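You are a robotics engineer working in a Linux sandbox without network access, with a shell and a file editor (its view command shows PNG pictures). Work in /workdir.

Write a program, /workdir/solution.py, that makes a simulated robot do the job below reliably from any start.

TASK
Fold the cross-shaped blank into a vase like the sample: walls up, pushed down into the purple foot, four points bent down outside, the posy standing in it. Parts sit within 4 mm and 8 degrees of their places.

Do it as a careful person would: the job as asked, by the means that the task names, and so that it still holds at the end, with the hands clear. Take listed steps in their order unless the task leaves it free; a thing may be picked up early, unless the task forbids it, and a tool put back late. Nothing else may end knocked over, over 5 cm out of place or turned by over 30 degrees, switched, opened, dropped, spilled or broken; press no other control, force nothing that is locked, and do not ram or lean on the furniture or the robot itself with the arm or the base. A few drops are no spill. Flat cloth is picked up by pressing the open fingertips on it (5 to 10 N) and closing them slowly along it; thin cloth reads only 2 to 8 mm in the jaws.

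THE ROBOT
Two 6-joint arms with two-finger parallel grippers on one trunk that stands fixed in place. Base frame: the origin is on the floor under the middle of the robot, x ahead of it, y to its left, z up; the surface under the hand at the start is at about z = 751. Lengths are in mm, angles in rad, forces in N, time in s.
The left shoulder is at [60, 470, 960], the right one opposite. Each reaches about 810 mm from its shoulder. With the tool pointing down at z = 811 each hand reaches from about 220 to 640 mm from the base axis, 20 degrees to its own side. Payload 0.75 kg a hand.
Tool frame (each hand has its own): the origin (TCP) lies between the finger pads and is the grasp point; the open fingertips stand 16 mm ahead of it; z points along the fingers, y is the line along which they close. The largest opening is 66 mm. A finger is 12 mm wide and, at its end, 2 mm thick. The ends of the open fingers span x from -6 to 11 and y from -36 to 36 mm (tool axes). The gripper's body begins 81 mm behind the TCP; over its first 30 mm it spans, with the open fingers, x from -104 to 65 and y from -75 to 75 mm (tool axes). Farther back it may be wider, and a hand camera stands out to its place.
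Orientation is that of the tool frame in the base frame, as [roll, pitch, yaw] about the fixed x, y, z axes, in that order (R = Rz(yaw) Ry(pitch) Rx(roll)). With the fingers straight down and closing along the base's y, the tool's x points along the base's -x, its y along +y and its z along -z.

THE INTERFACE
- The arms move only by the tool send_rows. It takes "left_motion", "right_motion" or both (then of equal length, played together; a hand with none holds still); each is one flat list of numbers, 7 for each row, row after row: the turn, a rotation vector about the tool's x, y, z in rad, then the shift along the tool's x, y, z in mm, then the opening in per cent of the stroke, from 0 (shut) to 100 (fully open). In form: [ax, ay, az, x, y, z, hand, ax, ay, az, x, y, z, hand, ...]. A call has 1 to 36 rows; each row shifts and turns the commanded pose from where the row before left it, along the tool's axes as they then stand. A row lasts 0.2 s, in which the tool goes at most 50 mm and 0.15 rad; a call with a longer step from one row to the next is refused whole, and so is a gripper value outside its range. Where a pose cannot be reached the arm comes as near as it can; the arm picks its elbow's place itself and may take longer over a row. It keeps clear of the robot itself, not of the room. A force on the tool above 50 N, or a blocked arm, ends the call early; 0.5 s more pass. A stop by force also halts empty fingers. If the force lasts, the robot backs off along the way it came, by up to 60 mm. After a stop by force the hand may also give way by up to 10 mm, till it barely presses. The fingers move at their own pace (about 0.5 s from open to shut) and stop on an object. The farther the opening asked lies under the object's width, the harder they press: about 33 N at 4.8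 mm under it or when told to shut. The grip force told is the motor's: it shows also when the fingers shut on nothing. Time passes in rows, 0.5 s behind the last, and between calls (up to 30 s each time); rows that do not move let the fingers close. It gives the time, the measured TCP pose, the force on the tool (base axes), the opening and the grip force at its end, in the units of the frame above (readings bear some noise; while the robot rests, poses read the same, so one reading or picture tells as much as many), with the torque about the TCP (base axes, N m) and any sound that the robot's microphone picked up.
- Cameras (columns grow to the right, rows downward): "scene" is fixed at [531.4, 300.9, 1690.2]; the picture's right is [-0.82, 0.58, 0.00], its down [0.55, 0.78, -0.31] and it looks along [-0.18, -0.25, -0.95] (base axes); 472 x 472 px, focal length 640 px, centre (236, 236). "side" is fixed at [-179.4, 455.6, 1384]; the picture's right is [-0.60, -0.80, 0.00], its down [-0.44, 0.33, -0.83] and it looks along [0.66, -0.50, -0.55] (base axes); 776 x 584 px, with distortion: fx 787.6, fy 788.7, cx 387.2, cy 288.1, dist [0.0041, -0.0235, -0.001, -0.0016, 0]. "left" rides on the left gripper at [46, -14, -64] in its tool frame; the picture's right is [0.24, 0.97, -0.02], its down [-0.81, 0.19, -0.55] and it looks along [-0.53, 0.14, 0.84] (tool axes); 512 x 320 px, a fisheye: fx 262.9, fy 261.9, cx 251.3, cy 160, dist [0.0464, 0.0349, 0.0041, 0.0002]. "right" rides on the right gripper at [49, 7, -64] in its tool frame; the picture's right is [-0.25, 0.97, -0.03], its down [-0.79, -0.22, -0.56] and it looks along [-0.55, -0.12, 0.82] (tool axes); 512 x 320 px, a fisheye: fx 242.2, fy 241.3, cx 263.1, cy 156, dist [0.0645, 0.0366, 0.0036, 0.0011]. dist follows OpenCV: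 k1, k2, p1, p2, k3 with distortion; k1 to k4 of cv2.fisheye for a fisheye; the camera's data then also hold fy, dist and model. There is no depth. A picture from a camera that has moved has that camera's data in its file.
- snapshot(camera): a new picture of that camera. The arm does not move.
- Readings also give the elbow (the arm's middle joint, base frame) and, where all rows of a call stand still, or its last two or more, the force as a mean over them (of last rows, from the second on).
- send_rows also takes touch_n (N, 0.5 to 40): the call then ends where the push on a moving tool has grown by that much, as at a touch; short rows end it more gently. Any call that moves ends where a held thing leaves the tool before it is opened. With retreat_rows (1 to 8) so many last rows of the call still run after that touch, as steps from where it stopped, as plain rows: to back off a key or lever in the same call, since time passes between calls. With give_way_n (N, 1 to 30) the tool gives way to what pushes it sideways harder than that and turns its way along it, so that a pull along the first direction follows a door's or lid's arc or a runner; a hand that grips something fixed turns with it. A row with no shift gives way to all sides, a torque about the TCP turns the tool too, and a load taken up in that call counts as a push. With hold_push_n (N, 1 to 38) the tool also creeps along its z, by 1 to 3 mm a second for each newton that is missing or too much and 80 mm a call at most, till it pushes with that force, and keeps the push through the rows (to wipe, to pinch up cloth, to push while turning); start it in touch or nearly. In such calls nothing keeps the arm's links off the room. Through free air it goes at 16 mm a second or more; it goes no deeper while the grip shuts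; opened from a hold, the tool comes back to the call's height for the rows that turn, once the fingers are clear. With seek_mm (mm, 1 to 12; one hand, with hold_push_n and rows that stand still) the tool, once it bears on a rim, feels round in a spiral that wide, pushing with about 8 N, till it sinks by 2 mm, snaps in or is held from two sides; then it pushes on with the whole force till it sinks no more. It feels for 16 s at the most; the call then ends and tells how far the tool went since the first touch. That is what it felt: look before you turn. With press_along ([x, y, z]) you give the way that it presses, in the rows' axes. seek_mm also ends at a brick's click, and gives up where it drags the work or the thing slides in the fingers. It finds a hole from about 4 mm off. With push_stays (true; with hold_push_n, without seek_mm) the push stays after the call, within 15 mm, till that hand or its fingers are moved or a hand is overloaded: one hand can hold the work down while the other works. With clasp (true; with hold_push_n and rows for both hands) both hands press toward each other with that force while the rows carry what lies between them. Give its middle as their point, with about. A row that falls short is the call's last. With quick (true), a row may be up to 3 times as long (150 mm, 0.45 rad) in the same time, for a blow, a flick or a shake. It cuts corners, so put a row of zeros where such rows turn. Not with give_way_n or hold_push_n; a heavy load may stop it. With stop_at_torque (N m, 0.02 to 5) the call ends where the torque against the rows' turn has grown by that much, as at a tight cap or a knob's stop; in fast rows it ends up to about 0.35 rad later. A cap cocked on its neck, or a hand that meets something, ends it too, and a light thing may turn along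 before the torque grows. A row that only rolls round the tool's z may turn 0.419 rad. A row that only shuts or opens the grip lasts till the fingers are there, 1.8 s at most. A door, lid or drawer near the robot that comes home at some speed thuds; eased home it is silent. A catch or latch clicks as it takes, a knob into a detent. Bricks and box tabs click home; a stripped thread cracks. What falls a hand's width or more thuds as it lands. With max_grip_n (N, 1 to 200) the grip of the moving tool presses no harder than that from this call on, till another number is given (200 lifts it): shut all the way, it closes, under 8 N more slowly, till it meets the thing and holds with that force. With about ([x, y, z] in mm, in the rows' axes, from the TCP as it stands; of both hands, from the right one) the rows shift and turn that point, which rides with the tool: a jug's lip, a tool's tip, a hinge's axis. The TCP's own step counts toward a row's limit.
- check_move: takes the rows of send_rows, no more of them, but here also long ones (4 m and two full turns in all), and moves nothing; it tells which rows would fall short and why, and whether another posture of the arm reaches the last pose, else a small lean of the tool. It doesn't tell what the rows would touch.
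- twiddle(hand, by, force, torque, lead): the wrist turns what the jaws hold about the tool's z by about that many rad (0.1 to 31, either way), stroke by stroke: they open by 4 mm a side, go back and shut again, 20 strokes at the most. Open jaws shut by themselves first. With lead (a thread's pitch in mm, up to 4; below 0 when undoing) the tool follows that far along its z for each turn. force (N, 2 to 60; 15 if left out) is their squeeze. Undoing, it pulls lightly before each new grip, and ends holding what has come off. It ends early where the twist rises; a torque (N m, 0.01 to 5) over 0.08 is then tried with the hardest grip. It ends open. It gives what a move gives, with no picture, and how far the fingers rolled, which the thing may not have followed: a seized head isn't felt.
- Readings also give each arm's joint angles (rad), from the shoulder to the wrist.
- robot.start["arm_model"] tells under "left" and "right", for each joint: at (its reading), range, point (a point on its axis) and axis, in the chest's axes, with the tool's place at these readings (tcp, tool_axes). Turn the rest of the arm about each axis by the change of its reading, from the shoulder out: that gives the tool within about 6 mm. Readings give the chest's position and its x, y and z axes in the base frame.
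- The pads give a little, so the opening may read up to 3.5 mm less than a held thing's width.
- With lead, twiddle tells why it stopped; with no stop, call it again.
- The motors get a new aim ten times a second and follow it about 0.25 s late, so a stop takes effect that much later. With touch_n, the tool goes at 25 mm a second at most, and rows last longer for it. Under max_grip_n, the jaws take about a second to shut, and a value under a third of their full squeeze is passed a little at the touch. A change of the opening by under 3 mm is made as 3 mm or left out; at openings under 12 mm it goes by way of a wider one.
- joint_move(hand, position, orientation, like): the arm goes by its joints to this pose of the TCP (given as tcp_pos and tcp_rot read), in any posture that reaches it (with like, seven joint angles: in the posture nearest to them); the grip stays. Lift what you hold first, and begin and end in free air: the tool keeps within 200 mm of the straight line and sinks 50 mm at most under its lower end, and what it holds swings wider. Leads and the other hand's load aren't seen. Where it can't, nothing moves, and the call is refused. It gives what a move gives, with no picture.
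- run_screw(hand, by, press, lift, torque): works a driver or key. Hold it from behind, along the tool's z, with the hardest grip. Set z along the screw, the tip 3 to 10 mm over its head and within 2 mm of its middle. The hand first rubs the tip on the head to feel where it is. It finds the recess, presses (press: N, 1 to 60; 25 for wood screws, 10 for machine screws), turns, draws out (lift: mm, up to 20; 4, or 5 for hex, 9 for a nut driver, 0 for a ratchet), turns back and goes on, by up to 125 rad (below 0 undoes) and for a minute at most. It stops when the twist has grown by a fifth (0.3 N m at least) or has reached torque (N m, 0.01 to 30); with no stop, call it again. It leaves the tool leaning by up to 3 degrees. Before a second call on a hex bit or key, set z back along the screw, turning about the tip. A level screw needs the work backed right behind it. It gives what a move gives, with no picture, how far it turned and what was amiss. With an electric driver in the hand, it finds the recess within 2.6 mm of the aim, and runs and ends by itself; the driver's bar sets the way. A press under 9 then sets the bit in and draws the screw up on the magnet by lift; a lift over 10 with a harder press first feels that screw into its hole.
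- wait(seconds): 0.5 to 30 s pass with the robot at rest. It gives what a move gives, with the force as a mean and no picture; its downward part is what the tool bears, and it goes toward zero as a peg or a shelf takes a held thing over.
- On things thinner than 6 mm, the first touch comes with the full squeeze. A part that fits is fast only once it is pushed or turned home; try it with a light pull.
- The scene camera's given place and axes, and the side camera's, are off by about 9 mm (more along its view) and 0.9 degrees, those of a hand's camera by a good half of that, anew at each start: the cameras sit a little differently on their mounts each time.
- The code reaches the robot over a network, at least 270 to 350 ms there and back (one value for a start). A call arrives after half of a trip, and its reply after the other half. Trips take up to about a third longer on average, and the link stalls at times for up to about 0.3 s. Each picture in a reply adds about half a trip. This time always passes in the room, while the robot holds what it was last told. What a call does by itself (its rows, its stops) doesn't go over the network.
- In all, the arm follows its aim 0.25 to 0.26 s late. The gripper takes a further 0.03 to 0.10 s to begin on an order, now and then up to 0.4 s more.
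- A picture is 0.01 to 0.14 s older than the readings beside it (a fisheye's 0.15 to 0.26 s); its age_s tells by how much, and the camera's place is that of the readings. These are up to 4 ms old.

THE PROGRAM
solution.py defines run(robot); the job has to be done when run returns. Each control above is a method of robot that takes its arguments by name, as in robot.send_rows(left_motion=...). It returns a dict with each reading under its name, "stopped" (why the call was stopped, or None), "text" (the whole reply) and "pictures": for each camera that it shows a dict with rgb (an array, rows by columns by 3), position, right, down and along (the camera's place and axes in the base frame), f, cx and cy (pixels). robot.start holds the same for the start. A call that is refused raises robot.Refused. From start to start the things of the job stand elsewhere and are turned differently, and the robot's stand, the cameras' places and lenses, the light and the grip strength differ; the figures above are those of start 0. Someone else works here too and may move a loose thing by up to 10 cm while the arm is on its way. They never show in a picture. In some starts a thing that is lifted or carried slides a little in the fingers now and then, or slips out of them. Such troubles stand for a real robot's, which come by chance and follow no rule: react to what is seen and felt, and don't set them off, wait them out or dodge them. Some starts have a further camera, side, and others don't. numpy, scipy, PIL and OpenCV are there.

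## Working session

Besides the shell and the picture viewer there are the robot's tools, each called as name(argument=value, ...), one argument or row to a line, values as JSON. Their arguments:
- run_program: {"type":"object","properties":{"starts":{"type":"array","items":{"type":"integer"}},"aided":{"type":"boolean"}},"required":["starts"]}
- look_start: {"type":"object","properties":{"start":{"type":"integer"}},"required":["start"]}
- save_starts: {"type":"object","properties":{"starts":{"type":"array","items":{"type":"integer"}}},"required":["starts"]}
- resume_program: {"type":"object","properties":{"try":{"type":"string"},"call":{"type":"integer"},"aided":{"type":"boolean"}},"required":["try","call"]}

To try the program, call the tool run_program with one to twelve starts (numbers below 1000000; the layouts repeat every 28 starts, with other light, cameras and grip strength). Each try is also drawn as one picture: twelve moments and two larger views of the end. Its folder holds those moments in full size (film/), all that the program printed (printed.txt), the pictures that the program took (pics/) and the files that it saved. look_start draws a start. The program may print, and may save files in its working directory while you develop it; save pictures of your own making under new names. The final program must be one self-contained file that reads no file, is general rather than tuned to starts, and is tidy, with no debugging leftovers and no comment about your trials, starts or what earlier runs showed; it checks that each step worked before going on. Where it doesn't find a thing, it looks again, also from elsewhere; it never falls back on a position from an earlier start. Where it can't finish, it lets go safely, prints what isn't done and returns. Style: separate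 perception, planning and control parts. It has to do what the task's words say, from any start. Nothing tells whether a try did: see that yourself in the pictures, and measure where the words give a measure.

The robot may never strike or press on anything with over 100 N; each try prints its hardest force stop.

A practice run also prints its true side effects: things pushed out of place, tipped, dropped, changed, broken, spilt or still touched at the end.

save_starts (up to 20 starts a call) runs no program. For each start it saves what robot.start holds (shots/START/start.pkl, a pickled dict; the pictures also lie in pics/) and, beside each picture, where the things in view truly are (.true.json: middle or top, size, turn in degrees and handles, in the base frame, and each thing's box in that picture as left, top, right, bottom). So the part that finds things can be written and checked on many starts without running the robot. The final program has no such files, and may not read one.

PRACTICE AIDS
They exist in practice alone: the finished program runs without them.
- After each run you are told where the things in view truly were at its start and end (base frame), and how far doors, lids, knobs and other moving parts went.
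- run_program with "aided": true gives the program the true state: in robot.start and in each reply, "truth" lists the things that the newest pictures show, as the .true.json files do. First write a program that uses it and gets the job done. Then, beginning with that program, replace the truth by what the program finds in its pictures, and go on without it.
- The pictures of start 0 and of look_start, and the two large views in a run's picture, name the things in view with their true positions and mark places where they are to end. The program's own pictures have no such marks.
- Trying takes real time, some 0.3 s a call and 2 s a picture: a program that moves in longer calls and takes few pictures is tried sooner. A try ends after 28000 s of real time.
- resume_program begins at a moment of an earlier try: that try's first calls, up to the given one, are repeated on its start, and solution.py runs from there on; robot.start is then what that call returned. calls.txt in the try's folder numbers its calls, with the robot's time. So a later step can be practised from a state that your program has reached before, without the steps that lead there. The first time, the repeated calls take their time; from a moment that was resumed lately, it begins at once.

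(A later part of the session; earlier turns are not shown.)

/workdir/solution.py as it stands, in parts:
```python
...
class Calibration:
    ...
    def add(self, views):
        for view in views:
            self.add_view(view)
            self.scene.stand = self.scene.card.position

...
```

```bash
cd /workdir && cat src/00_head.py src/10_arm.py src/20_vision.py
```

```text
"""Fold a cross-shaped card blank into a vase in its purple foot and stand the posy in it.

Parts: geometry, arm model, perception, control, planning, and the job's steps.
Lengths are in mm and angles in rad; a pose is a pair (position, rotation matrix).
"""
import contextlib
import itertools
from collections import namedtuple

import cv2
import numpy as np
from scipy.spatial import ConvexHull

# ======================================================================================
# Geometry
# ======================================================================================

DEG = np.pi / 180
QUARTER = np.pi / 2
UP = np.array([0.0, 0.0, 1.0])
ORIGIN = (np.zeros(3), np.eye(3))


class Setback(Exception):
    """A step did not work out."""


def rot_x(a):
    c, s = np.cos(a), np.sin(a)
    return np.array([[1, 0, 0], [0, c, -s], [0, s, c]])


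def rot_y(a):
    c, s = np.cos(a), np.sin(a)
    return np.array([[c, 0, s], [0, 1, 0], [-s, 0, c]])


def rot_z(a):
    c, s = np.cos(a), np.sin(a)
    return np.array([[c, -s, 0], [s, c, 0], [0, 0, 1]])


def turn(vector):
    """Rotation matrix of a rotation vector."""
    return cv2.Rodrigues(np.array(vector, float))[0]


def turn_vector(rot):
    """Rotation vector of a rotation matrix."""
    skew = np.array([rot[2, 1] - rot[1, 2], rot[0, 2] - rot[2, 0], rot[1, 0] - rot[0, 1]]) / 2
    sine, cosine = np.linalg.norm(skew), (np.trace(rot) - 1) / 2
    if sine < 1e-7:
        return skew if cosine > 0 else cv2.Rodrigues(np.array(rot))[0].ravel()
    return skew * np.arctan2(sine, cosine) / sine


def length(v):
    return np.linalg.norm(v, axis=-1)


def apart(a, b):
    """Level distance between points."""
    return length((a - b)[..., :2])


def unit(v):
    v = np.asarray(v, float)
    return v / np.maximum(length(v), 1e-9)[..., None]


def heading(angle):
    """Level unit vector at a bearing."""
    return np.array([np.cos(angle), np.sin(angle), 0.0])


def bearing(v):
    return np.arctan2(v[1], v[0])


def wrap(angle, period=2 * np.pi):
    return (angle + period / 2) % period - period / 2


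def ramp(value, zero, one):
    """0 at `zero`, 1 at `one`, straight between and level beyond."""
    return np.clip((value - zero) / (one - zero), 0, 1)


def place(pose, points):
    return np.asarray(points, float) @ pose[1].T + pose[0]


def unplace(pose, points):
    return (np.asarray(points, float) - pose[0]) @ pose[1]


def compose(a, b):
    return a[0] + a[1] @ b[0], a[1] @ b[1]


def invert(pose):
    return -pose[0] @ pose[1], pose[1].T


def nudged(pose, change):
    """The pose shifted and turned along its own axes by six small numbers."""
    return compose(pose, (change[:3], turn(change[3:])))


def blend(a, b, share):
    return a[0] + share * (b[0] - a[0]), a[1] @ turn(share * turn_vector(a[1].T @ b[1]))


def shifted(pose, shift):
    return pose[0] + shift, pose[1]


def backed(pose, distance):
    """A tool pose drawn back along its fingers."""
    return shifted(pose, -distance * pose[1][:, 2])


def pose_distance(a, b, lever=200.0):
    return max(length(a[0] - b[0]), lever * length(turn_vector(a[1].T @ b[1])))


def in_between(steps, spacing):
    """(pose, opening) steps, filled in so that none is longer than `spacing`."""
    filled = [steps[0]]
    for (a, gap_a), (b, gap_b) in zip(steps, steps[1:]):
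        for share in np.linspace(0, 1, int(pose_distance(a, b) / spacing) + 2)[1:]:
            filled.append((blend(a, b, share), gap_a + share * (gap_b - gap_a)))
    return filled


def tool_axes(pointing, closing):
    """Tool rotation with the fingers along `pointing` that close along `closing`."""
    z = unit(pointing)
    x = unit(np.cross(closing, z))
    return np.column_stack([x, np.cross(z, x), z])


def grid(*ranges):
    """All combinations of the given coordinates, one to a row."""
    return np.stack(np.meshgrid(*ranges, indexing="ij"), -1).reshape(-1, len(ranges)).astype(float)


def ring(radius, height, count=24):
    angles = np.arange(count) * 2 * np.pi / count
    return np.column_stack([radius * np.cos(angles), radius * np.sin(angles), np.full(count, height)])


def four_ways(points):
    """Points together with their copies at each quarter turn about the vertical."""
    return np.concatenate([np.asarray(points, float) @ rot_z(k * QUARTER).T for k in range(4)])


# ======================================================================================
# Arm model
# ======================================================================================

SIDES = ("left", "right")
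SHOULDER = {"left": np.array([60.0, 470.0, 960.0]), "right": np.array([60.0, -470.0, 960.0])}
JOINT_SIGNS = {"left": np.array([-1, 1, 1, -1, 1, -1]), "right": np.ones(6)}
JOINT_MIN = np.array([-1.35, -0.5, 0.62, -2.9, -1.72, -2.9])
JOINT_MAX = np.array([1.35, 1.14, 2.95, 2.9, 2.1, 2.9])
UPPER_ARM, UPPER_ARM_SKEW, FOREARM, HAND = 305.85, 0.196, 300.0, 199.8
FLANGE = np.array([[0.0, 0.0, 1.0], [0.0, 1.0, 0.0], [-1.0, 0.0, 0.0]])
STIFFNESS = np.array([43.0, 265.0, 227.0, 78.0, 37.0, 10.4]) * 1000
FULL_GAP = 66.0


def nearer_shoulder(point):
    return min(SHOULDER.values(), key=lambda shoulder: apart(shoulder, point))


def arm_links(side, q):
    """Elbow, wrist and tool rotation at the joint angles q."""
    base = rot_z(q[0])
    lean = q[1] + UPPER_ARM_SKEW
    elbow = SHOULDER[side] + base @ [UPPER_ARM * np.sin(lean), 0, UPPER_ARM * np.cos(lean)]
    forearm = base @ rot_y(q[1] + q[2] - QUARTER)
    rot = forearm @ rot_x(q[3]) @ rot_y(q[4]) @ rot_x(q[5]) @ FLANGE
    return elbow, elbow + FOREARM * forearm[:, 0], rot


def tool_pose(side, q):
    _, wrist, rot = arm_links(side, q)
    return wrist + HAND * rot[:, 2], rot


def within_reach(side, pose):
    """A tool pose, drawn so far toward the shoulder that the elbow stays bent."""
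    wrist = backed(pose, HAND)[0] - SHOULDER[side]
    return shifted(pose, -unit(wrist) * max(length(wrist) - (UPPER_ARM + FOREARM - 6), 0))


def both_postures(side, pose):
    """Joint angles of a tool pose, with the wrist bent one way and the other."""
    wrist = backed(pose, HAND)[0] - SHOULDER[side]
    span = np.clip(length(wrist), 50, UPPER_ARM + FOREARM - 0.01)
    at_shoulder = np.arccos((UPPER_ARM**2 + span**2 - FOREARM**2) / (2 * UPPER_ARM * span))
    at_elbow = np.arccos((UPPER_ARM**2 + FOREARM**2 - span**2) / (2 * UPPER_ARM * FOREARM))
    arm = [bearing(wrist),
           np.arctan2(length(wrist[:2]), wrist[2]) - at_shoulder - UPPER_ARM_SKEW,
           np.pi - at_elbow + UPPER_ARM_SKEW]
    m = (rot_z(arm[0]) @ rot_y(arm[1] + arm[2] - QUARTER)).T @ pose[1] @ FLANGE.T
    bend = np.arccos(np.clip(m[0, 0], -1, 1))
    return [np.array(arm + [np.arctan2(s * m[1, 0], -s * m[2, 0]), s * bend,
                            np.arctan2(s * m[0, 1], s * m[0, 2])]) for s in (1, -1)]


def joint_angles(side, pose, near=None):
    """Joint angles of a tool pose (of the two wrist postures the one nearer to `near`)."""
    postures = both_postures(side, pose)
    if near is None:
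        return min(postures, key=lambda q: abs(q[3]))
    postures = [near + wrap(q - near) for q in postures]
    return min(postures, key=lambda q: length(q - near))


def joint_give(side, q, force):
    """How far the joints' commands must lead for the tool to push with a force."""
    position = tool_pose(side, q)[0]
    levers = np.array([tool_pose(side, q + step)[0] - position for step in 1e-4 * np.eye(6)]) * 1e4
    return levers @ force / STIFFNESS


def joint_room(q):
    """Distance of a posture from the nearest joint limit; negative where it is out of reach."""
    return min((q - JOINT_MIN).min(), (JOINT_MAX - q).min())


# Cross-sections of one finger in the tool's axes: z, x from, x to, y from, y to (y from its pad).
FINGER_CUTS = np.array([[15.3, -1.15, 8.6, 0, 2.1], [-42, -21.8, 20.1, 5.8, 27],
                        [-48, -23, 22, 5.8, 36], [-60, -23, 22, 5.8, 39], [-81, -23, 22, 5.8, 34]])
FINGERTIP = np.array([3.7, 0.0, 15.5])


def finger_cut(cut, gap, sign, count=2):
    z, x0, x1, y0, y1 = cut
    return grid(np.linspace(x0, x1, count), sign * (gap / 2 + np.linspace(y0, y1, count)), [z])


def shell(low, high, step=16):
    """Points on the faces of a box."""
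    points = grid(*(np.linspace(a, b, int((b - a) / step) + 2) for a, b in zip(low, high)))
    return points[((points == low) | (points == high)).any(1)]


HAND_BODY = np.concatenate([shell([-33, -75, -105], [33, 75, -81]),
                            shell([36, -28, -81], [65, 28, -52]),
                            shell([-104, -25, -160], [-33, 25, -92], 22),
                            shell([-45, -35, -215], [40, 35, -105], 28)])
FINGER = np.concatenate([finger_cut(cut, 0, 1, 3)
                         for cut in [*np.linspace(*FINGER_CUTS[:2], 6), *FINGER_CUTS[2:]]])


def hand_points(gap):
    """Points on the hand, in the tool's axes."""
    finger = FINGER + [0, gap / 2, 0]
    return np.concatenate([HAND_BODY, finger, finger * [1, -1, 1]])


def link_points(side, q):
    """Points on the upper arm and the forearm."""
    elbow, wrist, _ = arm_links(side, q)
    links = [np.linspace(a, b, 10)[:, None] + ring(36, 0, 6) @ tool_axes(b - a, heading(q[0] + QUARTER)).T
             for a, b in ((SHOULDER[side], elbow), (elbow, wrist))]
    return np.reshape(links, (-1, 3))


# ======================================================================================
# Perception: pictures, edges and least squares
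# ======================================================================================

class Unknown:
    """Numbers that the pictures refine, with a Gaussian prior."""

    def __init__(self, value, spread):
        self.value = np.array(value, float)
        self.prior = self.value.copy()
        self.spread = np.broadcast_to(np.array(spread, float), self.value.shape).copy()


def pose_error(shift, angle):
    return Unknown(np.zeros(6), [shift] * 3 + [angle] * 3)


def told_pose(picture):
    """A camera's pose as its picture tells it."""
    u, _, v = np.linalg.svd(np.array([picture[k] for k in ("right", "down", "along")], float).T)
    return np.array(picture["position"], float), u @ v


def read_pose(reading, side):
    """A tool's pose as the motors tell it."""
    roll, pitch, yaw = reading[side + "_tcp_rot"]
    return np.array(reading[side + "_tcp_pos"], float), rot_z(yaw) @ rot_y(pitch) @ rot_x(roll)


class Lens:
    def __init__(self, picture):
        self.focal = np.array([picture["f"], picture.get("fy", picture["f"])], float)
        self.centre = np.array([picture["cx"], picture["cy"]], float) - 0.5
        self.fisheye = picture.get("model") == "fisheye"
        self.dist = np.array(picture.get("dist", np.zeros(5)), float)

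    def fisheye_gain(self, angle):
        k, square = self.dist, angle * angle
        return 1 + square * (k[0] + square * (k[1] + square * (k[2] + square * k[3])))

    def pixels(self, points):
        """Pixels of points given in the camera's axes."""
        if self.fisheye:
            off_axis = np.maximum(np.hypot(points[..., 0], points[..., 1]), 1e-9)
            angle = np.arctan2(off_axis, points[..., 2])
            flat = points[..., :2] * (angle * self.fisheye_gain(angle) / off_axis)[..., None]
        else:
            k1, k2, p1, p2, k3 = self.dist
            depth = np.maximum(points[..., 2], 1.0)
            x, y = points[..., 0] / depth, points[..., 1] / depth
            r2 = np.minimum(x * x + y * y, 1.0)
            gain = 1 + r2 * (k1 + r2 * (k2 + r2 * k3))
            flat = np.stack([x * gain + 2 * p1 * x * y + p2 * (r2 + 2 * x * x),
                             y * gain + 2 * p2 * x * y + p1 * (r2 + 2 * y * y)], -1)
        return flat * self.focal + self.centre


class FixedCamera:
    """A camera in the room, which sits a little off its told pose."""

    def __init__(self, name):
        self.name = name
        self.error = pose_error(9, 0.9 * DEG)
        self.unknowns = [self.error]

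    def anchor(self, picture, near):
        return told_pose(picture)

    def pose(self, told):
        return nudged(told, self.error.value)


class HandCamera:
    """A camera on a hand: both its mount and the arm's joint readings are a little off."""

    def __init__(self, side, mount):
        self.name = side
        self.told_mount = mount
        self.error = pose_error(5, 0.5 * DEG)
        self.joint_error = Unknown(np.zeros(6), np.array([1.2, 0.8, 0.8, 2.5, 2.5, 2.5]) * DEG)
        self.unknowns = [self.error, self.joint_error]

    def mount(self):
        return nudged(self.told_mount, self.error.value)

    def anchor(self, picture, near):
        """The joint readings at which a picture was taken."""
        return joint_angles(self.name, compose(told_pose(picture), invert(self.told_mount)), near)

    def pose(self, q):
        return compose(tool_pose(self.name, q + self.joint_error.value), self.mount())


def sample(image, pixels, outside=np.nan):
    """Values of a float picture between its pixels."""
    flat = np.asarray(pixels, np.float32).reshape(-1, 2)
    padded = np.resize(flat, (len(flat) // 1024 + 1, 1024, 2))
    values = cv2.remap(image, padded[..., 0], padded[..., 1], cv2.INTER_LINEAR,
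                       borderMode=cv2.BORDER_CONSTANT, borderValue=(outside,) * 4)
    values = values.reshape((-1,) + image.shape[2:])[:len(flat)]
    return values.reshape(np.shape(pixels)[:-1] + image.shape[2:])


def colour_maps(rgb):
    """How well each pixel fits each colour (0 to 1), judged against the table's white."""
    logs = np.log(cv2.GaussianBlur(rgb, (0, 0), 0.8) + 12)
    tones = np.dstack([logs.mean(2), (logs[..., 0] + logs[..., 2]) / 2 - logs[..., 1],
                       logs[..., 2] - logs[..., 0]])
    some = tones[::3, ::3].reshape(-1, 3)
    grey = some[(np.abs(some[:, 1]) < 0.11) & (np.abs(some[:, 2]) < 0.3)]
    grey = grey if len(grey) > 100 else some
    white = np.median(grey[grey[:, 0] > np.percentile(grey[:, 0], 95) - 0.3], axis=0)
    light, magenta, blue = np.moveaxis(tones - white, 2, 0)
    plain = ramp(np.abs(magenta + 0.02), 0.2, 0.12)
    lilac = ramp(magenta, 0.04, 0.09) * ramp(magenta, 0.33, 0.26) * ramp(blue, -0.3, -0.18)
    lilac = cv2.morphologyEx(lilac, cv2.MORPH_OPEN, np.ones((3, 3), np.uint8))
    lilac = cv2.morphologyEx(lilac, cv2.MORPH_CLOSE, np.ones((5, 5), np.uint8))
    glare = ramp(rgb.max(2), 240, 252) * ramp(rgb.min(2), 170, 200)
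    return {
        "board": ramp(light, -0.25, -0.42) * ramp(light, -1.35, -1.1) * plain * ramp(blue, -0.25, -0.15),
        "table": ramp(light, -0.55, -0.35) * ramp(np.abs(magenta), 0.1, 0.06),
        "dark": ramp(light, -0.25, -0.45) * plain,
        "black": ramp(light, -0.9, -1.15) * plain,
        "lilac": lilac,
        "card": np.maximum(lilac, 0.7 * glare),
        "purple": ramp(magenta, 0.24, 0.34) * ramp(blue, -0.18, -0.05),
        "pink": ramp(magenta, 0.2, 0.3) * ramp(blue, -0.15, -0.25) * ramp(blue, -0.9, -0.75),
        "green": ramp(magenta, -0.17, -0.28) * ramp(blue - 1.7 * magenta, -0.05, 0.1),
        "yellow": ramp(magenta, -0.1, -0.18) * ramp(blue - 1.7 * magenta, -0.02, -0.15),
    }


THING_COLOURS = ("lilac", "purple", "pink", "green", "yellow")


class View:
    """One picture with its camera's geometry."""

    def __init__(self, camera, picture, near=None, gap=None):
        self.camera = camera
        self.lens = Lens(picture)
        self.anchor = camera.anchor(picture, near)
        self.gap = gap
        self.rgb = cv2.GaussianBlur(np.asarray(picture["rgb"], np.float32), (0, 0), 0.6)
        self.chroma = (self.rgb @ np.float32([1, -2, 1]))[..., None]
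        self.maps = colour_maps(self.rgb)
        self.coloured = np.minimum(sum(self.maps[colour] for colour in THING_COLOURS), 1)
        self.clear = np.ones(self.rgb.shape[:2], np.float32)
        self.play = pose_error(0.5, 0.12 * DEG) if gap is not None else pose_error(0.8, 1e-6)
        self.unknowns = camera.unknowns + [self.play]

    def pose(self):
        return nudged(self.camera.pose(self.anchor), self.play.value)

    def project(self, points):
        return self.lens.pixels(unplace(self.pose(), points))

    def hide(self, points, radius):
        """Mark the pixels that are covered by balls round points."""
        sizes = radius * self.lens.focal[0] / length(points - self.pose()[0])
        for (u, v), size in zip(np.clip(self.project(points), -3000, 3000), sizes):
            cv2.circle(self.clear, (int(u), int(v)), int(size) + 1, 0, -1)

    def evidence(self, colour):
        """A map with 1 where a colour shows, -1 where background does, 0 where it may be hidden."""
        own = self.maps[colour]
        return (own - (1 - own) * (1 - self.coloured)) * self.clear


def edge_samples(edges, step):
    """Points along edges (start, end, a point inside); each with one ahead and one inward."""
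    start, end, inner = np.moveaxis(np.reshape(edges, (-1, 3, 3)), 1, 0)
    counts = np.maximum(length(end - start) // step, 1).astype(int)
    edge = np.repeat(np.arange(len(counts)), counts)
    shares = (np.arange(len(edge)) - (np.cumsum(counts) - counts)[edge] + 0.5) / counts[edge]
    points = start[edge] + shares[:, None] * (end - start)[edge]
    return np.stack([points, points + 0.2 * unit(end - start)[edge],
                     points + 0.2 * unit(inner[edge] - points)], 1)


class Outline:
    """The edges of one shape as found in one view, within `span` pixels of where expected."""

    NOISE = 0.6

    def __init__(self, view, shape, span):
        self.view, self.shape, self.span = view, shape, span
        self.unknowns = shape.depends_on(view)
        samples = shape.rim(view)
        at, ahead, inward = np.moveaxis(shape.pixels(view, samples), 1, 0)
        normals = unit(ahead - at)[:, ::-1] * [1, -1]
        normals *= np.where(((inward - at) * normals).sum(1) > 0, -1, 1)[:, None]
        image, inside, outside, unhidden = shape.looks(view)
        in_sight = (sample(unhidden, at - 2.5 * normals, 0) > 0.5) & (sample(unhidden, at + 4 * normals, 0) > 0.5)
        at, normals, self.expected = at[in_sight], normals[in_sight], samples[in_sight, 0]
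        rows, offsets = self.steps(at, normals, image, inside, outside)
        self.points, self.normals = self.expected[rows], normals[rows]
        self.pixels = at[rows] + self.normals * offsets[:, None]

    def steps(self, at, normals, image, inside, outside):
        """Which samples have a step from `inside` to `outside` along their normal, and how far off."""
        offsets = np.arange(-self.span - 3, self.span + 3.1, 0.5)
        line = at[:, None] + normals[:, None] * offsets[:, None]
        colours = sample(image, line)
        contrast = length(colours[:, 3:-7] - colours[:, 7:-3])
        before, here, after = contrast[:, :-2], contrast[:, 1:-1], contrast[:, 2:]
        fitting = sample(inside, line[:, 1:-11], 0) * sample(outside, line[:, 11:-1], 0)
        peak = (here >= before) & (here > after) & (here > 8) & (fitting > 0.35)
        score = np.where(peak, fitting * np.sqrt(here), 0) / (1 + 0.5 * (offsets[6:-6] / self.span) ** 2)
        rows = np.flatnonzero(score.max(1) > 0)
        best = rows, score[rows].argmax(1)
        fine = (before[best] - after[best]) / (before[best] - 2 * here[best] + after[best]) / 4
        return rows, offsets[6:-6][best[1]] + fine

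    def misfit(self):
        """Distances in pixels between the shape's edges and the found ones."""
        return ((self.shape.pixels(self.view, self.points) - self.pixels) * self.normals).sum(1)

    def matches(self, tolerance=1.2):
        return int((np.abs(self.misfit()) < tolerance).sum())


def merit(outlines, tolerance=1.2):
    """Edge points found where the shapes have them, less half of those in sight that are not."""
    return sum(1.5 * outline.matches(tolerance) - 0.5 * len(outline.expected) for outline in outlines)


def support(outlines):
    """Share of the edge points in sight that were found where the shapes have them."""
    return sum(o.matches() for o in outlines) / max(sum(len(o.expected) for o in outlines), 40)


def adjust(outlines, free, rounds=3):
    """Robust Gauss-Newton fit of the free unknowns."""
    ends = np.cumsum([len(u.value) for u in free])
    columns = {id(u): np.arange(end - len(u.value), end) for u, end in zip(free, ends)}
    spread = np.concatenate([u.spread for u in free])
    for _ in range(rounds):
        normal = np.eye(len(spread))
        slope = np.concatenate([u.value - u.prior for u in free]) / spread
        for outline in outlines:
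            own = [u for u in outline.unknowns if id(u) in columns]
            if not own or not len(outline.points):
                continue
            misfit, jacobian = outline.misfit(), []
            for unknown in own:
                for i, step in enumerate(unknown.spread * 1e-4):
                    unknown.value[i] += step
                    jacobian.append((outline.misfit() - misfit) * 1e4)
                    unknown.value[i] -= step
            weight = 1 / (1 + (misfit / max(0.5, outline.span / 5)) ** 2) / Outline.NOISE**2
            jacobian, index = np.array(jacobian), np.concatenate([columns[id(u)] for u in own])
            normal[np.ix_(index, index)] += (jacobian * weight) @ jacobian.T
            slope[index] += (jacobian * weight) @ misfit
        change = np.linalg.solve(normal, slope) * spread
        for unknown in free:
            unknown.value -= change[columns[id(unknown)]]


def fit(pairs, free, spans=(10, 5, 3), earlier=()):
    """Fit unknowns to (view, shape) pairs and earlier outlines, seeking edges in ever narrower bands."""
    for span in spans:
        outlines = [Outline(view, shape, span) for view, shape in pairs]
        adjust([*outlines, *earlier], free)
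    return outlines
```

```bash
cd /workdir && for d in runs/031_* runs/028_* runs/026_*; do echo -n "${d#runs/}:$(ls $d/pics | grep -c side) "; done; echo; for d in shots/*; do ls $d/pics | grep -q side || echo noside $d; done; cat src/30_shapes.py | sed -n '1,/^class Posy/p'; sed -n '/^class Sample/,$p' src/30_shapes.py; awk 'length>120{print FILENAME": "FNR}' src/*.py
```

```text
031_start29:74 031_start43:74 031_start46:74 031_start47:74 031_start51:68 031_start52:74 031_start53:68 031_start83:120 028_start3:76 028_start30:78 028_start37:76 028_start44:76 028_start49:82 028_start55:114 026_start11:82 026_start16:104 026_start20:78 026_start3:54 026_start6:72 026_start8:76 
# ======================================================================================
# Perception: the shapes of the things
# ======================================================================================

class Solid:
    """A convex body, for the edges that bound it as seen from a point."""

    def __init__(self, *corners):
        self.corners = np.concatenate(corners)
        self.middle = self.corners.mean(0)
        hull = ConvexHull(self.corners)
        self.planes = hull.equations
        self.edges = np.array([[face, other, *np.delete(hull.simplices[face], k)]
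                               for face, others in enumerate(hull.neighbors)
                               for k, other in enumerate(others) if face < other])

    def contour(self, eye):
        facing = self.planes @ np.append(eye, 1) > 0
        ends = self.edges[facing[self.edges[:, 0]] != facing[self.edges[:, 1]], 2:]
        return [(a, b, self.middle) for a, b in self.corners[ends]]


def inward_as_seen(samples, eye):
    """For edge samples, the inward direction that is square to the edge and the line of sight."""
    at, ahead, inward = np.moveaxis(samples, 1, 0)
    across = unit(np.cross(ahead - at, at - eye))
    return across * np.sign(((inward - at) * across).sum(1))[:, None]


def spots_in(corners):
    """A few points well inside a convex part, its middle first."""
    middle = np.mean(corners, axis=0)
    return np.vstack([middle, middle + 0.7 * (corners[::len(corners) // 13 + 1] - middle)])


class Shape:
    """A thing at a position, with a yaw and a lean (a level rotation vector)."""

    NAME, COLOUR = "", ""
    STEP = 3.0
    SHORTLIST = 300
    MIDDLE, VIEW_DISTANCE = 30 * UP, 220.0
    PERIOD = 2 * np.pi
    SPREAD = (30, 30, 15, 15 * DEG, 2 * DEG, 2 * DEG)
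    SOLIDS = ()

    def __init__(self, pose=ORIGIN):
        self.where = Unknown(np.zeros(6), self.SPREAD)
        self.unknowns = [self.where]
        self.put(pose)

    def put(self, pose):
        """Take a pose as the best guess."""
        axis = np.cross(UP, pose[1][:, 2])
        lean = unit(axis) * np.arctan2(length(axis), pose[1][2, 2])
        self.where.value[:] = self.where.prior[:] = [*pose[0], bearing((turn(-lean) @ pose[1])[:, 0]), *lean[:2]]

    def restore(self, values):
        for unknown, value in zip(self.unknowns, values):
            unknown.value[:] = unknown.prior[:] = value

    @property
    def position(self):
        return self.where.value[:3].copy()

    @property
    def yaw(self):
        return self.where.value[3]

    @property
    def lean(self):
        return length(self.where.value[4:])

    def pose(self):
        return self.position, turn([*self.where.value[4:], 0]) @ rot_z(self.yaw)

    def world(self, points):
        return place(self.pose(), points)

    def pixels(self, view, points):
        return view.project(self.world(points))

    def depends_on(self, view):
        return view.unknowns + self.unknowns

    def rim(self, view):
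        """Edge samples along the outline that a view should show."""
        eye = unplace(self.pose(), view.pose()[0])
        return edge_samples([edge for solid in self.SOLIDS for edge in solid.contour(eye)], self.STEP)

    def looks(self, view):
        """The picture in which edges are sought, and maps of inside, outside and unhidden."""
        own = view.maps[self.COLOUR]
        return view.chroma, own, (1 - own) * view.clear, (1 - view.coloured + own) * view.clear

    def hull(self):
        """Its outermost points, in its own axes."""
        return self.SOLIDS[0].corners

    def stances(self):
        """The ways in which it can rest on a level top: a rotation and its origin's height."""
        return [(np.eye(3), 0.0)]


class Board(Shape):
    """The folding board; its origin is the middle of its top and its y runs along it."""

    NAME, STEP = "board", 10.0
    SPREAD = (30, 30, 15, 15 * DEG, 0.02 * DEG, 0.02 * DEG)
    HALF = np.array([100.0, 290.0])
    THICKNESS, STAND_HEIGHT, STAND_HALF = 8.0, 30.0, 25.0
    SOLIDS = (Solid(grid([-100.2, 100.2], [-290.7, 290.7], [-7.5, -1.5])),)

    def looks(self, view):
        return view.rgb, view.maps["dark"] * view.clear, view.maps["table"], (1 - view.coloured) * view.clear

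    def margin(self, points):
        """How far points lie inside its edge."""
        return (self.HALF - np.abs(unplace(self.pose(), points)[..., :2])).min(-1)


class Foot(Shape):
    """The purple foot; its origin is the middle of its underside."""

    NAME, COLOUR, STEP, PERIOD = "foot", "purple", 2.5, QUARTER
    HEIGHT, RIM, SEAT = 37.0, 31.4, 4.0
    SOLIDS = (Solid(four_ways([[RIM, RIM, HEIGHT], [39, 0, 15], [30.5, 30.5, 0]])),)

    def spots(self):
        """Points of each colour, in its own axes."""
        return [("purple", spots_in(self.SOLIDS[0].corners))]


class Posy(Shape):
class Sample(Shape):
    """The finished sample on its plinth."""

    NAME, COLOUR, PERIOD = "sample", "purple", QUARTER
    PLINTH, HEIGHT = 19.0, 195.0
    SOLIDS = (Solid(Foot.SOLIDS[0].corners + PLINTH * UP),)

    def spots(self):
        return [("purple", spots_in(self.SOLIDS[0].corners)), ("card", ring(42, 92, 8)),
                ("green", grid([0], [0], np.linspace(110, 185, 8)))]


class Card(Shape):
    """The blank: a base with four walls, each with a point. Its origin is the middle of the base.

    A point on it is given as x and y in a panel's axes, and that panel's number.
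    """

    NAME, COLOUR, STEP, PERIOD = "blank", "card", 4.0, QUARTER
    SHORTLIST = 1200
    MIDDLE, VIEW_DISTANCE = 40 * UP, 235.0
    HALF, WALL, POINT = 25.6, 74.4, 31.0
    PANELS = ([[(0, -HALF), (WALL, -HALF), (WALL, HALF), (0, HALF)]] * 4
              + [[(0, -24.5), (10, -24.5), (POINT, 0), (10, 24.5), (0, 24.5)]] * 4
              + [[(-HALF, -HALF), (HALF, -HALF), (HALF, HALF), (-HALF, HALF)]])

    def __init__(self):
        super().__init__()
        self.bends = Unknown(np.zeros(8), 4 * DEG)
        self.unknowns.append(self.bends)
        self.corners = [np.array([(*corner, n) for corner in panel]) for n, panel in enumerate(self.PANELS)]
        self.samples = edge_samples([(a, b, panel.mean(0)) for panel in self.corners
                                     for a, b in zip(panel, np.roll(panel, 1, 0))], self.STEP)

    @property
    def walls(self):
        """How far each wall is raised."""
        return self.bends.value[:4]

    @property
    def points(self):
        """How far each point is bent outward from its wall."""
        return self.bends.value[4:]

    def bend(self, hinges, angle):
        """Take an angle as the best guess for some hinges (0 to 3 walls, 4 to 7 points)."""
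        self.bends.value[hinges] = self.bends.prior[hinges] = angle

    @classmethod
    def wall_frame(cls, wall, angle):
        """A wall's axes: at the middle of its hinge, x along the wall and z off its inner face."""
        return cls.HALF * heading(wall * QUARTER), rot_z(wall * QUARTER) @ rot_y(-angle)

    def frames(self):
        walls = [self.wall_frame(wall, angle) for wall, angle in enumerate(self.walls)]
        points = [compose(wall, ([self.WALL, 0, 0], rot_y(angle))) for wall, angle in zip(walls, self.points)]
        return walls + points + [(np.zeros(3), np.eye(3))]

    def folded(self, points):
        """Points on the panels in the base's axes."""
        origins, rots = (np.array(part)[np.rint(points[..., 2]).astype(int)] for part in zip(*self.frames()))
        return origins + (rots[..., :2] @ points[..., :2, None])[..., 0]

    def pixels(self, view, points):
        return super().pixels(view, self.folded(points))

    def covers(self, eye, rays):
        """Which rays from a point meet the card (all in the base's axes)."""
        met = np.zeros(len(rays), bool)
        for frame, panel in zip(self.frames(), self.corners):
            start, ways = unplace(frame, eye), rays @ frame[1]
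            x, y = (start[:2] - ways[:, :2] * start[2] / (ways[:, 2:] + 1e-12)).T[..., None] - panel.T[:2, None]
            side = np.roll(panel, -1, 0) - panel
            met |= (side[:, 0] * y > side[:, 1] * x).all(1)
        return met

    def rim(self, view):
        eye = unplace(self.pose(), view.pose()[0])
        samples = self.folded(self.samples)
        rays, pixel = unit(samples[:, 0] - eye), inward_as_seen(samples, eye) / view.lens.focal[0]
        within, beside, beyond = (self.covers(eye, rays + count * pixel) for count in (4, -1, -5))
        return self.samples[within & ~beside & ~beyond]

    def looks(self, view):
        _, inside, _, unhidden = super().looks(view)
        return view.rgb, inside, (1 - view.maps["lilac"]) * view.clear, unhidden

    def spots(self):
        return [("card", self.folded(np.vstack([spots_in(panel) for panel in self.corners[::-1]])))]

    def hull(self):
        return self.folded(self.samples[::4, 0])

    def stances(self):
        tilts = (0, 20 * DEG, max(self.walls.min(), 10 * DEG))
        return [(rot_y(tilt) @ rot_z(wall * QUARTER), self.HALF * np.sin(tilt))
                for tilt in tilts for wall in range(4 if tilt and np.ptp(self.walls) > 20 * DEG else 1)]


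class Fingers:
    """The hand's own fingers as its camera sees them, given in the tool's axes."""

    def rim(self, view, step=1.5):
        eye = view.camera.mount()[0]
        ends = [Solid(*(finger_cut(cut, view.gap, sign) for cut in FINGER_CUTS[:2])) for sign in (1, -1)]
        return edge_samples([(a, b, inner) for end in ends for a, b, inner in end.contour(eye)
                             if max(a[2], b[2]) > 0], step)

    def looks(self, view):
        return view.rgb, view.maps["black"], 1 - view.maps["black"], np.ones_like(view.clear)

    def pixels(self, view, points):
        return view.lens.pixels(unplace(view.camera.mount(), points))

    def depends_on(self, view):
        return [view.camera.error]

    def mask(self, view):
        """Mark the pixels that the fingers cover."""
        covered = np.zeros(view.clear.shape, np.uint8)
        cuts = np.concatenate([np.linspace(a, b, 4, endpoint=False) for a, b in zip(FINGER_CUTS, FINGER_CUTS[1:])])
        for sign in (1, -1):
            pixels = self.pixels(view, np.array([finger_cut(cut, view.gap, sign, 3) for cut in cuts]))
            pixels = np.round(np.clip(pixels, -3000, 3000)).astype(np.int32)
            for pair in zip(pixels, pixels[1:]):
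                cv2.fillConvexPoly(covered, cv2.convexHull(np.concatenate(pair)), 1)
        view.clear = 1 - cv2.dilate(covered, np.ones((7, 7), np.uint8)).astype(np.float32)


FINGERS = Fingers()
```

```bash
cd /workdir && ls -la dev | awk '{print $5,$8,$9}' | tr '\n' ';'; ls runs | tr '\n' ' '; grep -l -i "pinch\|rub" dev/*.py runs/*/notes.txt runs/*/printed.txt
```

```text
  ;4096 04:39 .;4096 05:01 ..;6128 22:09 E_006_start14.npy;5928 22:09 E_006_start22.npy;6128 22:09 E_006_start26.npy;9416 23:27 aid.py;2109 21:55 base.py;26889 22:07 cal_006_start14.pkl;26889 22:07 cal_006_start22.pkl;26889 22:07 cal_006_start26.pkl;1682 22:18 e1.py;419 22:25 e2.py;1066 22:30 e3.py;477 22:40 e4.py;807 22:54 e5.py;209 23:03 e6.py;1203 23:16 e7.py;1080 23:27 e8.py;369 23:47 e9.py;3396 01:56 full.py;1269 22:05 kin.py;1567 23:59 rec.py;6098 23:37 res.py;2049 01:27 x1.py;1031 01:35 x2.py;627 03:40 x3.py;760 05:01 x4.py;003_start17 004_start0 006_start14 006_start22 006_start26 007_start0 008_start0 009_start7 010_start7 011_start7 012_start7 013_start7 014_start7 015_start7 016_start7 017_start7 018_start7 019_start7 020_start7 021_start0 021_start27 022_start1 023_start10 023_start11 023_start12 023_start13 023_start16 023_start20 023_start3 023_start4 023_start5 023_start6 023_start8 023_start9 024_start4 025_start5 026_start11 026_start16 026_start20 026_start3 026_start6 026_start8 027_start20 028_start3 028_start30 028_start37 028_start44 028_start49 028_start55 029_start55 030_start55 031_start29 031_start43 031_start46 031_start47 031_start51 031_start52 031_start53 031_start83 dev/aid.py
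dev/e7.py
runs/017_start7/notes.txt
runs/018_start7/notes.txt
runs/020_start7/notes.txt
```

```bash
cd /workdir && cat dev/e7.py dev/e8.py dev/e9.py; for r in 017 018 019 020; do echo == $r; cut -c1-230 runs/${r}_start7/notes.txt | sed 's/| blank.*| wall/| wall/' | tail -14; done
```

```text
def experiment(R):
    A = Aid(R); G = A.rig.arms['right']; way = A.foot.yaw
    bend(A, G, way, 15, False)
    spin = min((way + QUARTER, way - QUARTER), key=lambda s: abs(joint_angles(G.side, (A.foot.position, hand_axes(s)))[5]))
    def at(r, h, gap, side=0):
        top = base_of(R.truth['purple vase foot']) + 78 * UP
        axes = hand_axes(spin); outer = axes[:, 1] * np.sign(axes[:, 1] @ heading(way))
        return top + r * heading(way) + h * UP - gap / 2 * outer - axes @ [3.7 + side, 0, 15.5], axes
    def pinch(depth, side=0):
        G.move(at(44, 5, 26, side)); G.follow([at(42, -14, 21, side), at(35, -18, 14, side), at(33, -depth, 14, side)], 15, [21, 14, 14]); G.grip(0)
    def out(tag):
        g = G.gap; G.follow([at(43, -8, 26), at(43, 10, 26)], 20, [26, 26]); R.state(f'{tag} gap {g}')
    for _ in range(3): pinch(20); R.wait(seconds=5); out('again')
    pinch(20); [R.wait(seconds=30) for _ in range(4)]; out('long')
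    for d in (10, 5): pinch(d); R.state('in'); R.wait(seconds=10); out(f'depth {d}')
    for s in (15, -15): pinch(8, s); R.wait(seconds=10); out(f'side {s}')
    pinch(10); P = G.pose(); G.drive([G.joints()], push=20); R.wait(seconds=10); out('pressed')

def experiment(R):
    A = Aid(R)
    G = A.rig.arms['right']; foot = lambda: base_of(R.truth['purple vase foot'])
    spin = A.foot.yaw + np.pi
    at = lambda h, spin, r=0: (foot() + (h + 15.5) * UP - 3.7 * heading(spin) + r * heading(spin - QUARTER), hand_axes(spin))
    sp = spin + 45 * DEG
    A.go('right', at(150, sp), skip=('blank',), gap=0); G.look(); G.move(at(36, sp))
    f = 0
    for h in (29, 26, 23, 20, 17, 14, 10): sink(A, G, at(h, sp), 12, f); f = 2.5
    G.look(); G.follow([at(135, sp)]); R.state('out'); G.look()
    G.move(at(135, spin)); G.move(at(50, spin))
    for h in (20, 15, 10, 0): sink(A, G, at(h, spin), 20, f)
    G.follow([at(135, spin)]); R.state('out'); G.grip(66); G.look()
    for k in range(4):
        bend(A, G, A.foot.yaw + k * QUARTER, 12, k == 3)
    G.grip(66); G.move(at(150, spin)); G.look()
    space = Space('right', A.obstacles(('blank',)) + [column((foot(), np.eye(3)), 60, 0, 110)])
    for q in most_varied(viewpoints(G, space, foot() + 50 * UP, (170, 220)), 5, None):
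        G.swing(*space.route(G.joints(), q)); G.look()
def experiment(R):
    A = Aid(R)
    G = A.rig.arms['right']; c = np.array(R.truth['paper posy']['centre'])
    space = Space('right', A.obstacles())
    for q in most_varied(viewpoints(G, space, c - 10 * UP, (200, 260)), 12, None):
        G.swing(*space.route(G.joints(), q)); G.look()
    G.swing(*space.route(G.joints(), rest_posture('right'))); A.rig.overviews()
== 017
[46]  | wall 87.4 89.0 89.8 88.3 | point -157.0 -22.8 -20.4 -101.0
[47]  err [-1.5 -1.9 -1.2] [-0.2  0.4  0.3] gap 1.7 F [-5.7, -6.5, 3.0] 33.1 strain [-0.12, 0.0, 0.47, 0.36, -0.64, -0.06]
[48] pinch | wall 88.8 89.3 89.6 88.1 | point -178.0 -22.8 -20.3 -101.0
[51] out | wall 89.2 89.4 88.0 87.8 | point -106.5 -22.8 -20.3 -101.0
[67]  err [-0.4 -2.9  1.7] [0.2 0.1 0.2] gap 1.7 F [-7.7, -5.6, 1.5] 33.7 strain [0.02, 0.5, -0.24, 0.27, -0.48, 0.1]
[68] pinch | wall 89.1 88.3 88.2 89.2 | point -106.2 -178.0 -20.3 -100.9
[71] out | wall 89.0 88.9 88.2 88.4 | point -106.2 -107.7 -20.3 -100.9
[82]  err [ 1.2 -0.8  0.5] [-0.1  0.  -0.2] gap 0.0 F [-7.2, -7.4, 1.8] 25.8 strain [0.72, 0.3, -0.14, 0.44, -0.72, 0.17]
[83] pinch | wall 90.0 89.0 87.3 88.3 | point -106.2 -107.5 -20.4 -100.9
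[86] out | wall 90.0 89.0 87.3 88.3 | point -106.2 -107.5 -20.4 -100.9
[88]  | wall 90.0 89.0 87.3 88.3 | point -106.2 -107.5 -20.4 -100.9
[90]  | wall 90.0 89.0 87.3 88.3 | point -106.2 -107.5 -20.4 -100.9
[92]  | wall 90.0 89.0 87.3 88.3 | point -106.2 -107.5 -20.4 -100.9
[94]  | wall 90.0 89.0 87.3 88.3 | point -106.2 -107.5 -20.4 -100.9
== 018
[19]  err [ 0.2 -0.5 -1.6] [-0.2  0.1  0.3] gap 2.0 F [10.7, 9.1, 0.7] 33.0 strain [0.41, -1.25, 0.38, 0.42, -0.38, -0.21]
[20] pinch | wall 89.6 88.9 87.6 88.5 | point -17.8 -22.8 -19.5 -178.0
[23] out | wall 89.6 88.3 87.6 88.9 | point -17.8 -22.8 -19.5 -107.8
[29] again gap 1.7 | wall 89.6 87.9 87.6 89.3 | point -17.7 -22.8 -19.5 -107.8
[40] again gap 1.7 | wall 89.3 88.2 87.9 89.0 | point -17.7 -22.7 -19.5 -107.8
[47] again gap 1.7 | wall 89.3 87.9 87.9 89.4 | point -17.7 -22.7 -19.5 -107.8
[61] long gap 1.7 | wall 89.3 87.8 87.9 89.4 | point -17.7 -22.7 -19.5 -107.8
[68] in | wall 89.4 88.1 87.9 89.2 | point -17.7 -22.7 -19.5 -178.0
[71] depth 10 gap 1.3 | wall 89.3 88.2 87.9 89.0 | point -17.7 -22.7 -19.5 -107.8
[80] in | wall 89.2 90.5 87.9 86.6 | point -17.7 -22.7 -19.5 -178.0
[83] depth 5 gap 1.3 | wall 89.3 90.5 87.9 86.6 | point -17.7 -22.7 -19.5 -107.8
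[90] side 15 gap 1.3 | wall 88.8 88.7 88.5 88.6 | point -17.7 -22.6 -19.5 -107.8
[97] side -15 gap 1.3 | wall 88.8 88.5 88.4 88.7 | point -17.7 -22.6 -19.5 -107.8
[105] pressed gap 1.3 | wall 88.9 88.5 88.4 88.8 | point -17.7 -22.6 -19.5 -107.8
== 019
[4] Traceback (most recent call last):
  File "solution.py", line 1076, in run
    try: experiment(REC)
         ~~~~~~~~~~^^^^^
  File "solution.py", line 1233, in experiment
    A = Aid(R)
  File "solution.py", line 1227, in __init__
    b = T['folding board']
        ~^^^^^^^^^^^^^^^^^
KeyError: 'folding board'

== 020
[167] out | wall 89.0 88.4 88.1 88.8 | point -107.3 -107.7 -18.1 -107.3
[174] spread err [-0.6  1.4  3.5] [ 0.1 -0.3  0.2] gap 65.3 F [7.2, 9.5, -0.1] 0.2 strain [-0.37, -1.08, 0.73, 0.58, -0.5, -0.15]
[175]  | wall 92.0 88.5 84.7 88.7 | point -107.3 -107.4 -46.6 -107.3
[176] flat err [-0.   0.8  1.3] [ 0.2 -0.3 -0.1] gap 65.7 F [10.8, 10.5, -1.9] 0.1 strain [-0.27, -1.18, 0.5, 0.65, -0.12, -0.39]
[177]  | wall 89.9 88.6 87.4 88.7 | point -107.3 -107.4 -98.7 -107.3
[178] close err [-0.5  1.   1.2] [ 0.2 -0.4 -0.3] gap 21.4 F [10.5, 9.2, -2.0] 0.2 strain [-0.37, -1.1, 0.28, 0.68, 0.08, -0.63]
[179]  | wall 89.9 88.6 87.2 88.7 | point -107.3 -107.4 -97.2 -107.3
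[180] down err [-1.   0.4 -0.8] [-0.   0.1 -0.1] gap 13.2 F [0.0, -0.7, 4.6] 0.0 strain [0.38, 0.32, 0.53, 0.56, -0.29, -0.0]
[181]  | wall 89.9 88.6 87.4 88.7 | point -107.2 -107.4 -151.9 -107.3
[182] in err [-0.4  1.   0.2] [-0.1  0.1 -0.3] gap 13.2 F [-9.7, -8.4, 2.0] 0.2 strain [0.36, 0.24, -0.27, 0.54, -0.34, -0.24]
[183]  | wall 89.6 88.5 87.6 88.7 | point -107.2 -107.4 -153.1 -107.3
[184]  err [-0.2  1.2  0.1] [-0.1  0.1 -0.3] gap 1.7 F [-10.1, -8.6, 0.3] 32.9 strain [0.36, 0.18, -0.18, 0.54, -0.37, -0.25]
[185] pinch | wall 90.0 88.4 87.9 88.8 | point -107.2 -107.4 -178.0 -107.3
[188] out | wall 91.1 88.3 85.8 88.9 | point -107.2 -107.4 -107.6 -107.3
```

```bash
cd /workdir && grep -h SETBACK runs/02[3-9]*/notes.txt | cut -d' ' -f3- | cut -c1-170 | sort | uniq -c; python - <<'E'
import ast,re,glob
s=''.join(open(f).read() for f in sorted(glob.glob('src/*.py')))
t=ast.parse(s);names=set()
for n in ast.walk(t):
    if isinstance(n,(ast.FunctionDef,ast.ClassDef)): names.add(n.name)
    if isinstance(n,ast.Name) and isinstance(n.ctx,ast.Store): names.add(n.id)
    if isinstance(n,ast.Attribute) and isinstance(n.ctx,ast.Store): names.add(n.attr)
    if isinstance(n,ast.arg): names.add(n.arg)
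print([n for n in names if len(re.findall(r'\b'+n+r'\b',s))<2])
for k in ('pace','"dark"','gaps'): print(k,len(re.findall(k,s)))
E
python -m pyflakes solution.py 2>&1 | head -3
```

```text
     47 neither arm has a free way to the blank
     18 neither arm has a free way to the posy
      3 no room could be made
     13 something was moved
     45 the blank was not found
      2 the fingers missed the posy
      1 the foot was not found
     17 the left arm stopped: out of reach
     16 the right arm could not be calibrated
      3 the right arm stopped: out of reach
      1 the right arm stopped: stopped in row 11 (right hand): the held thing left the tool; the commanded pose is now the measured one
      1 the right arm stopped: stopped in row 16 (right hand): the force on the tool passed its limit at 50 N (the readings are from after the stop); the commanded pose is now th
      1 the wall is not well in the fingers
      2 the way of the left arm leads out of its reach
['__doc__']
pace 30
"dark" 2
gaps 8
python3.13: No module named pyflakes
```

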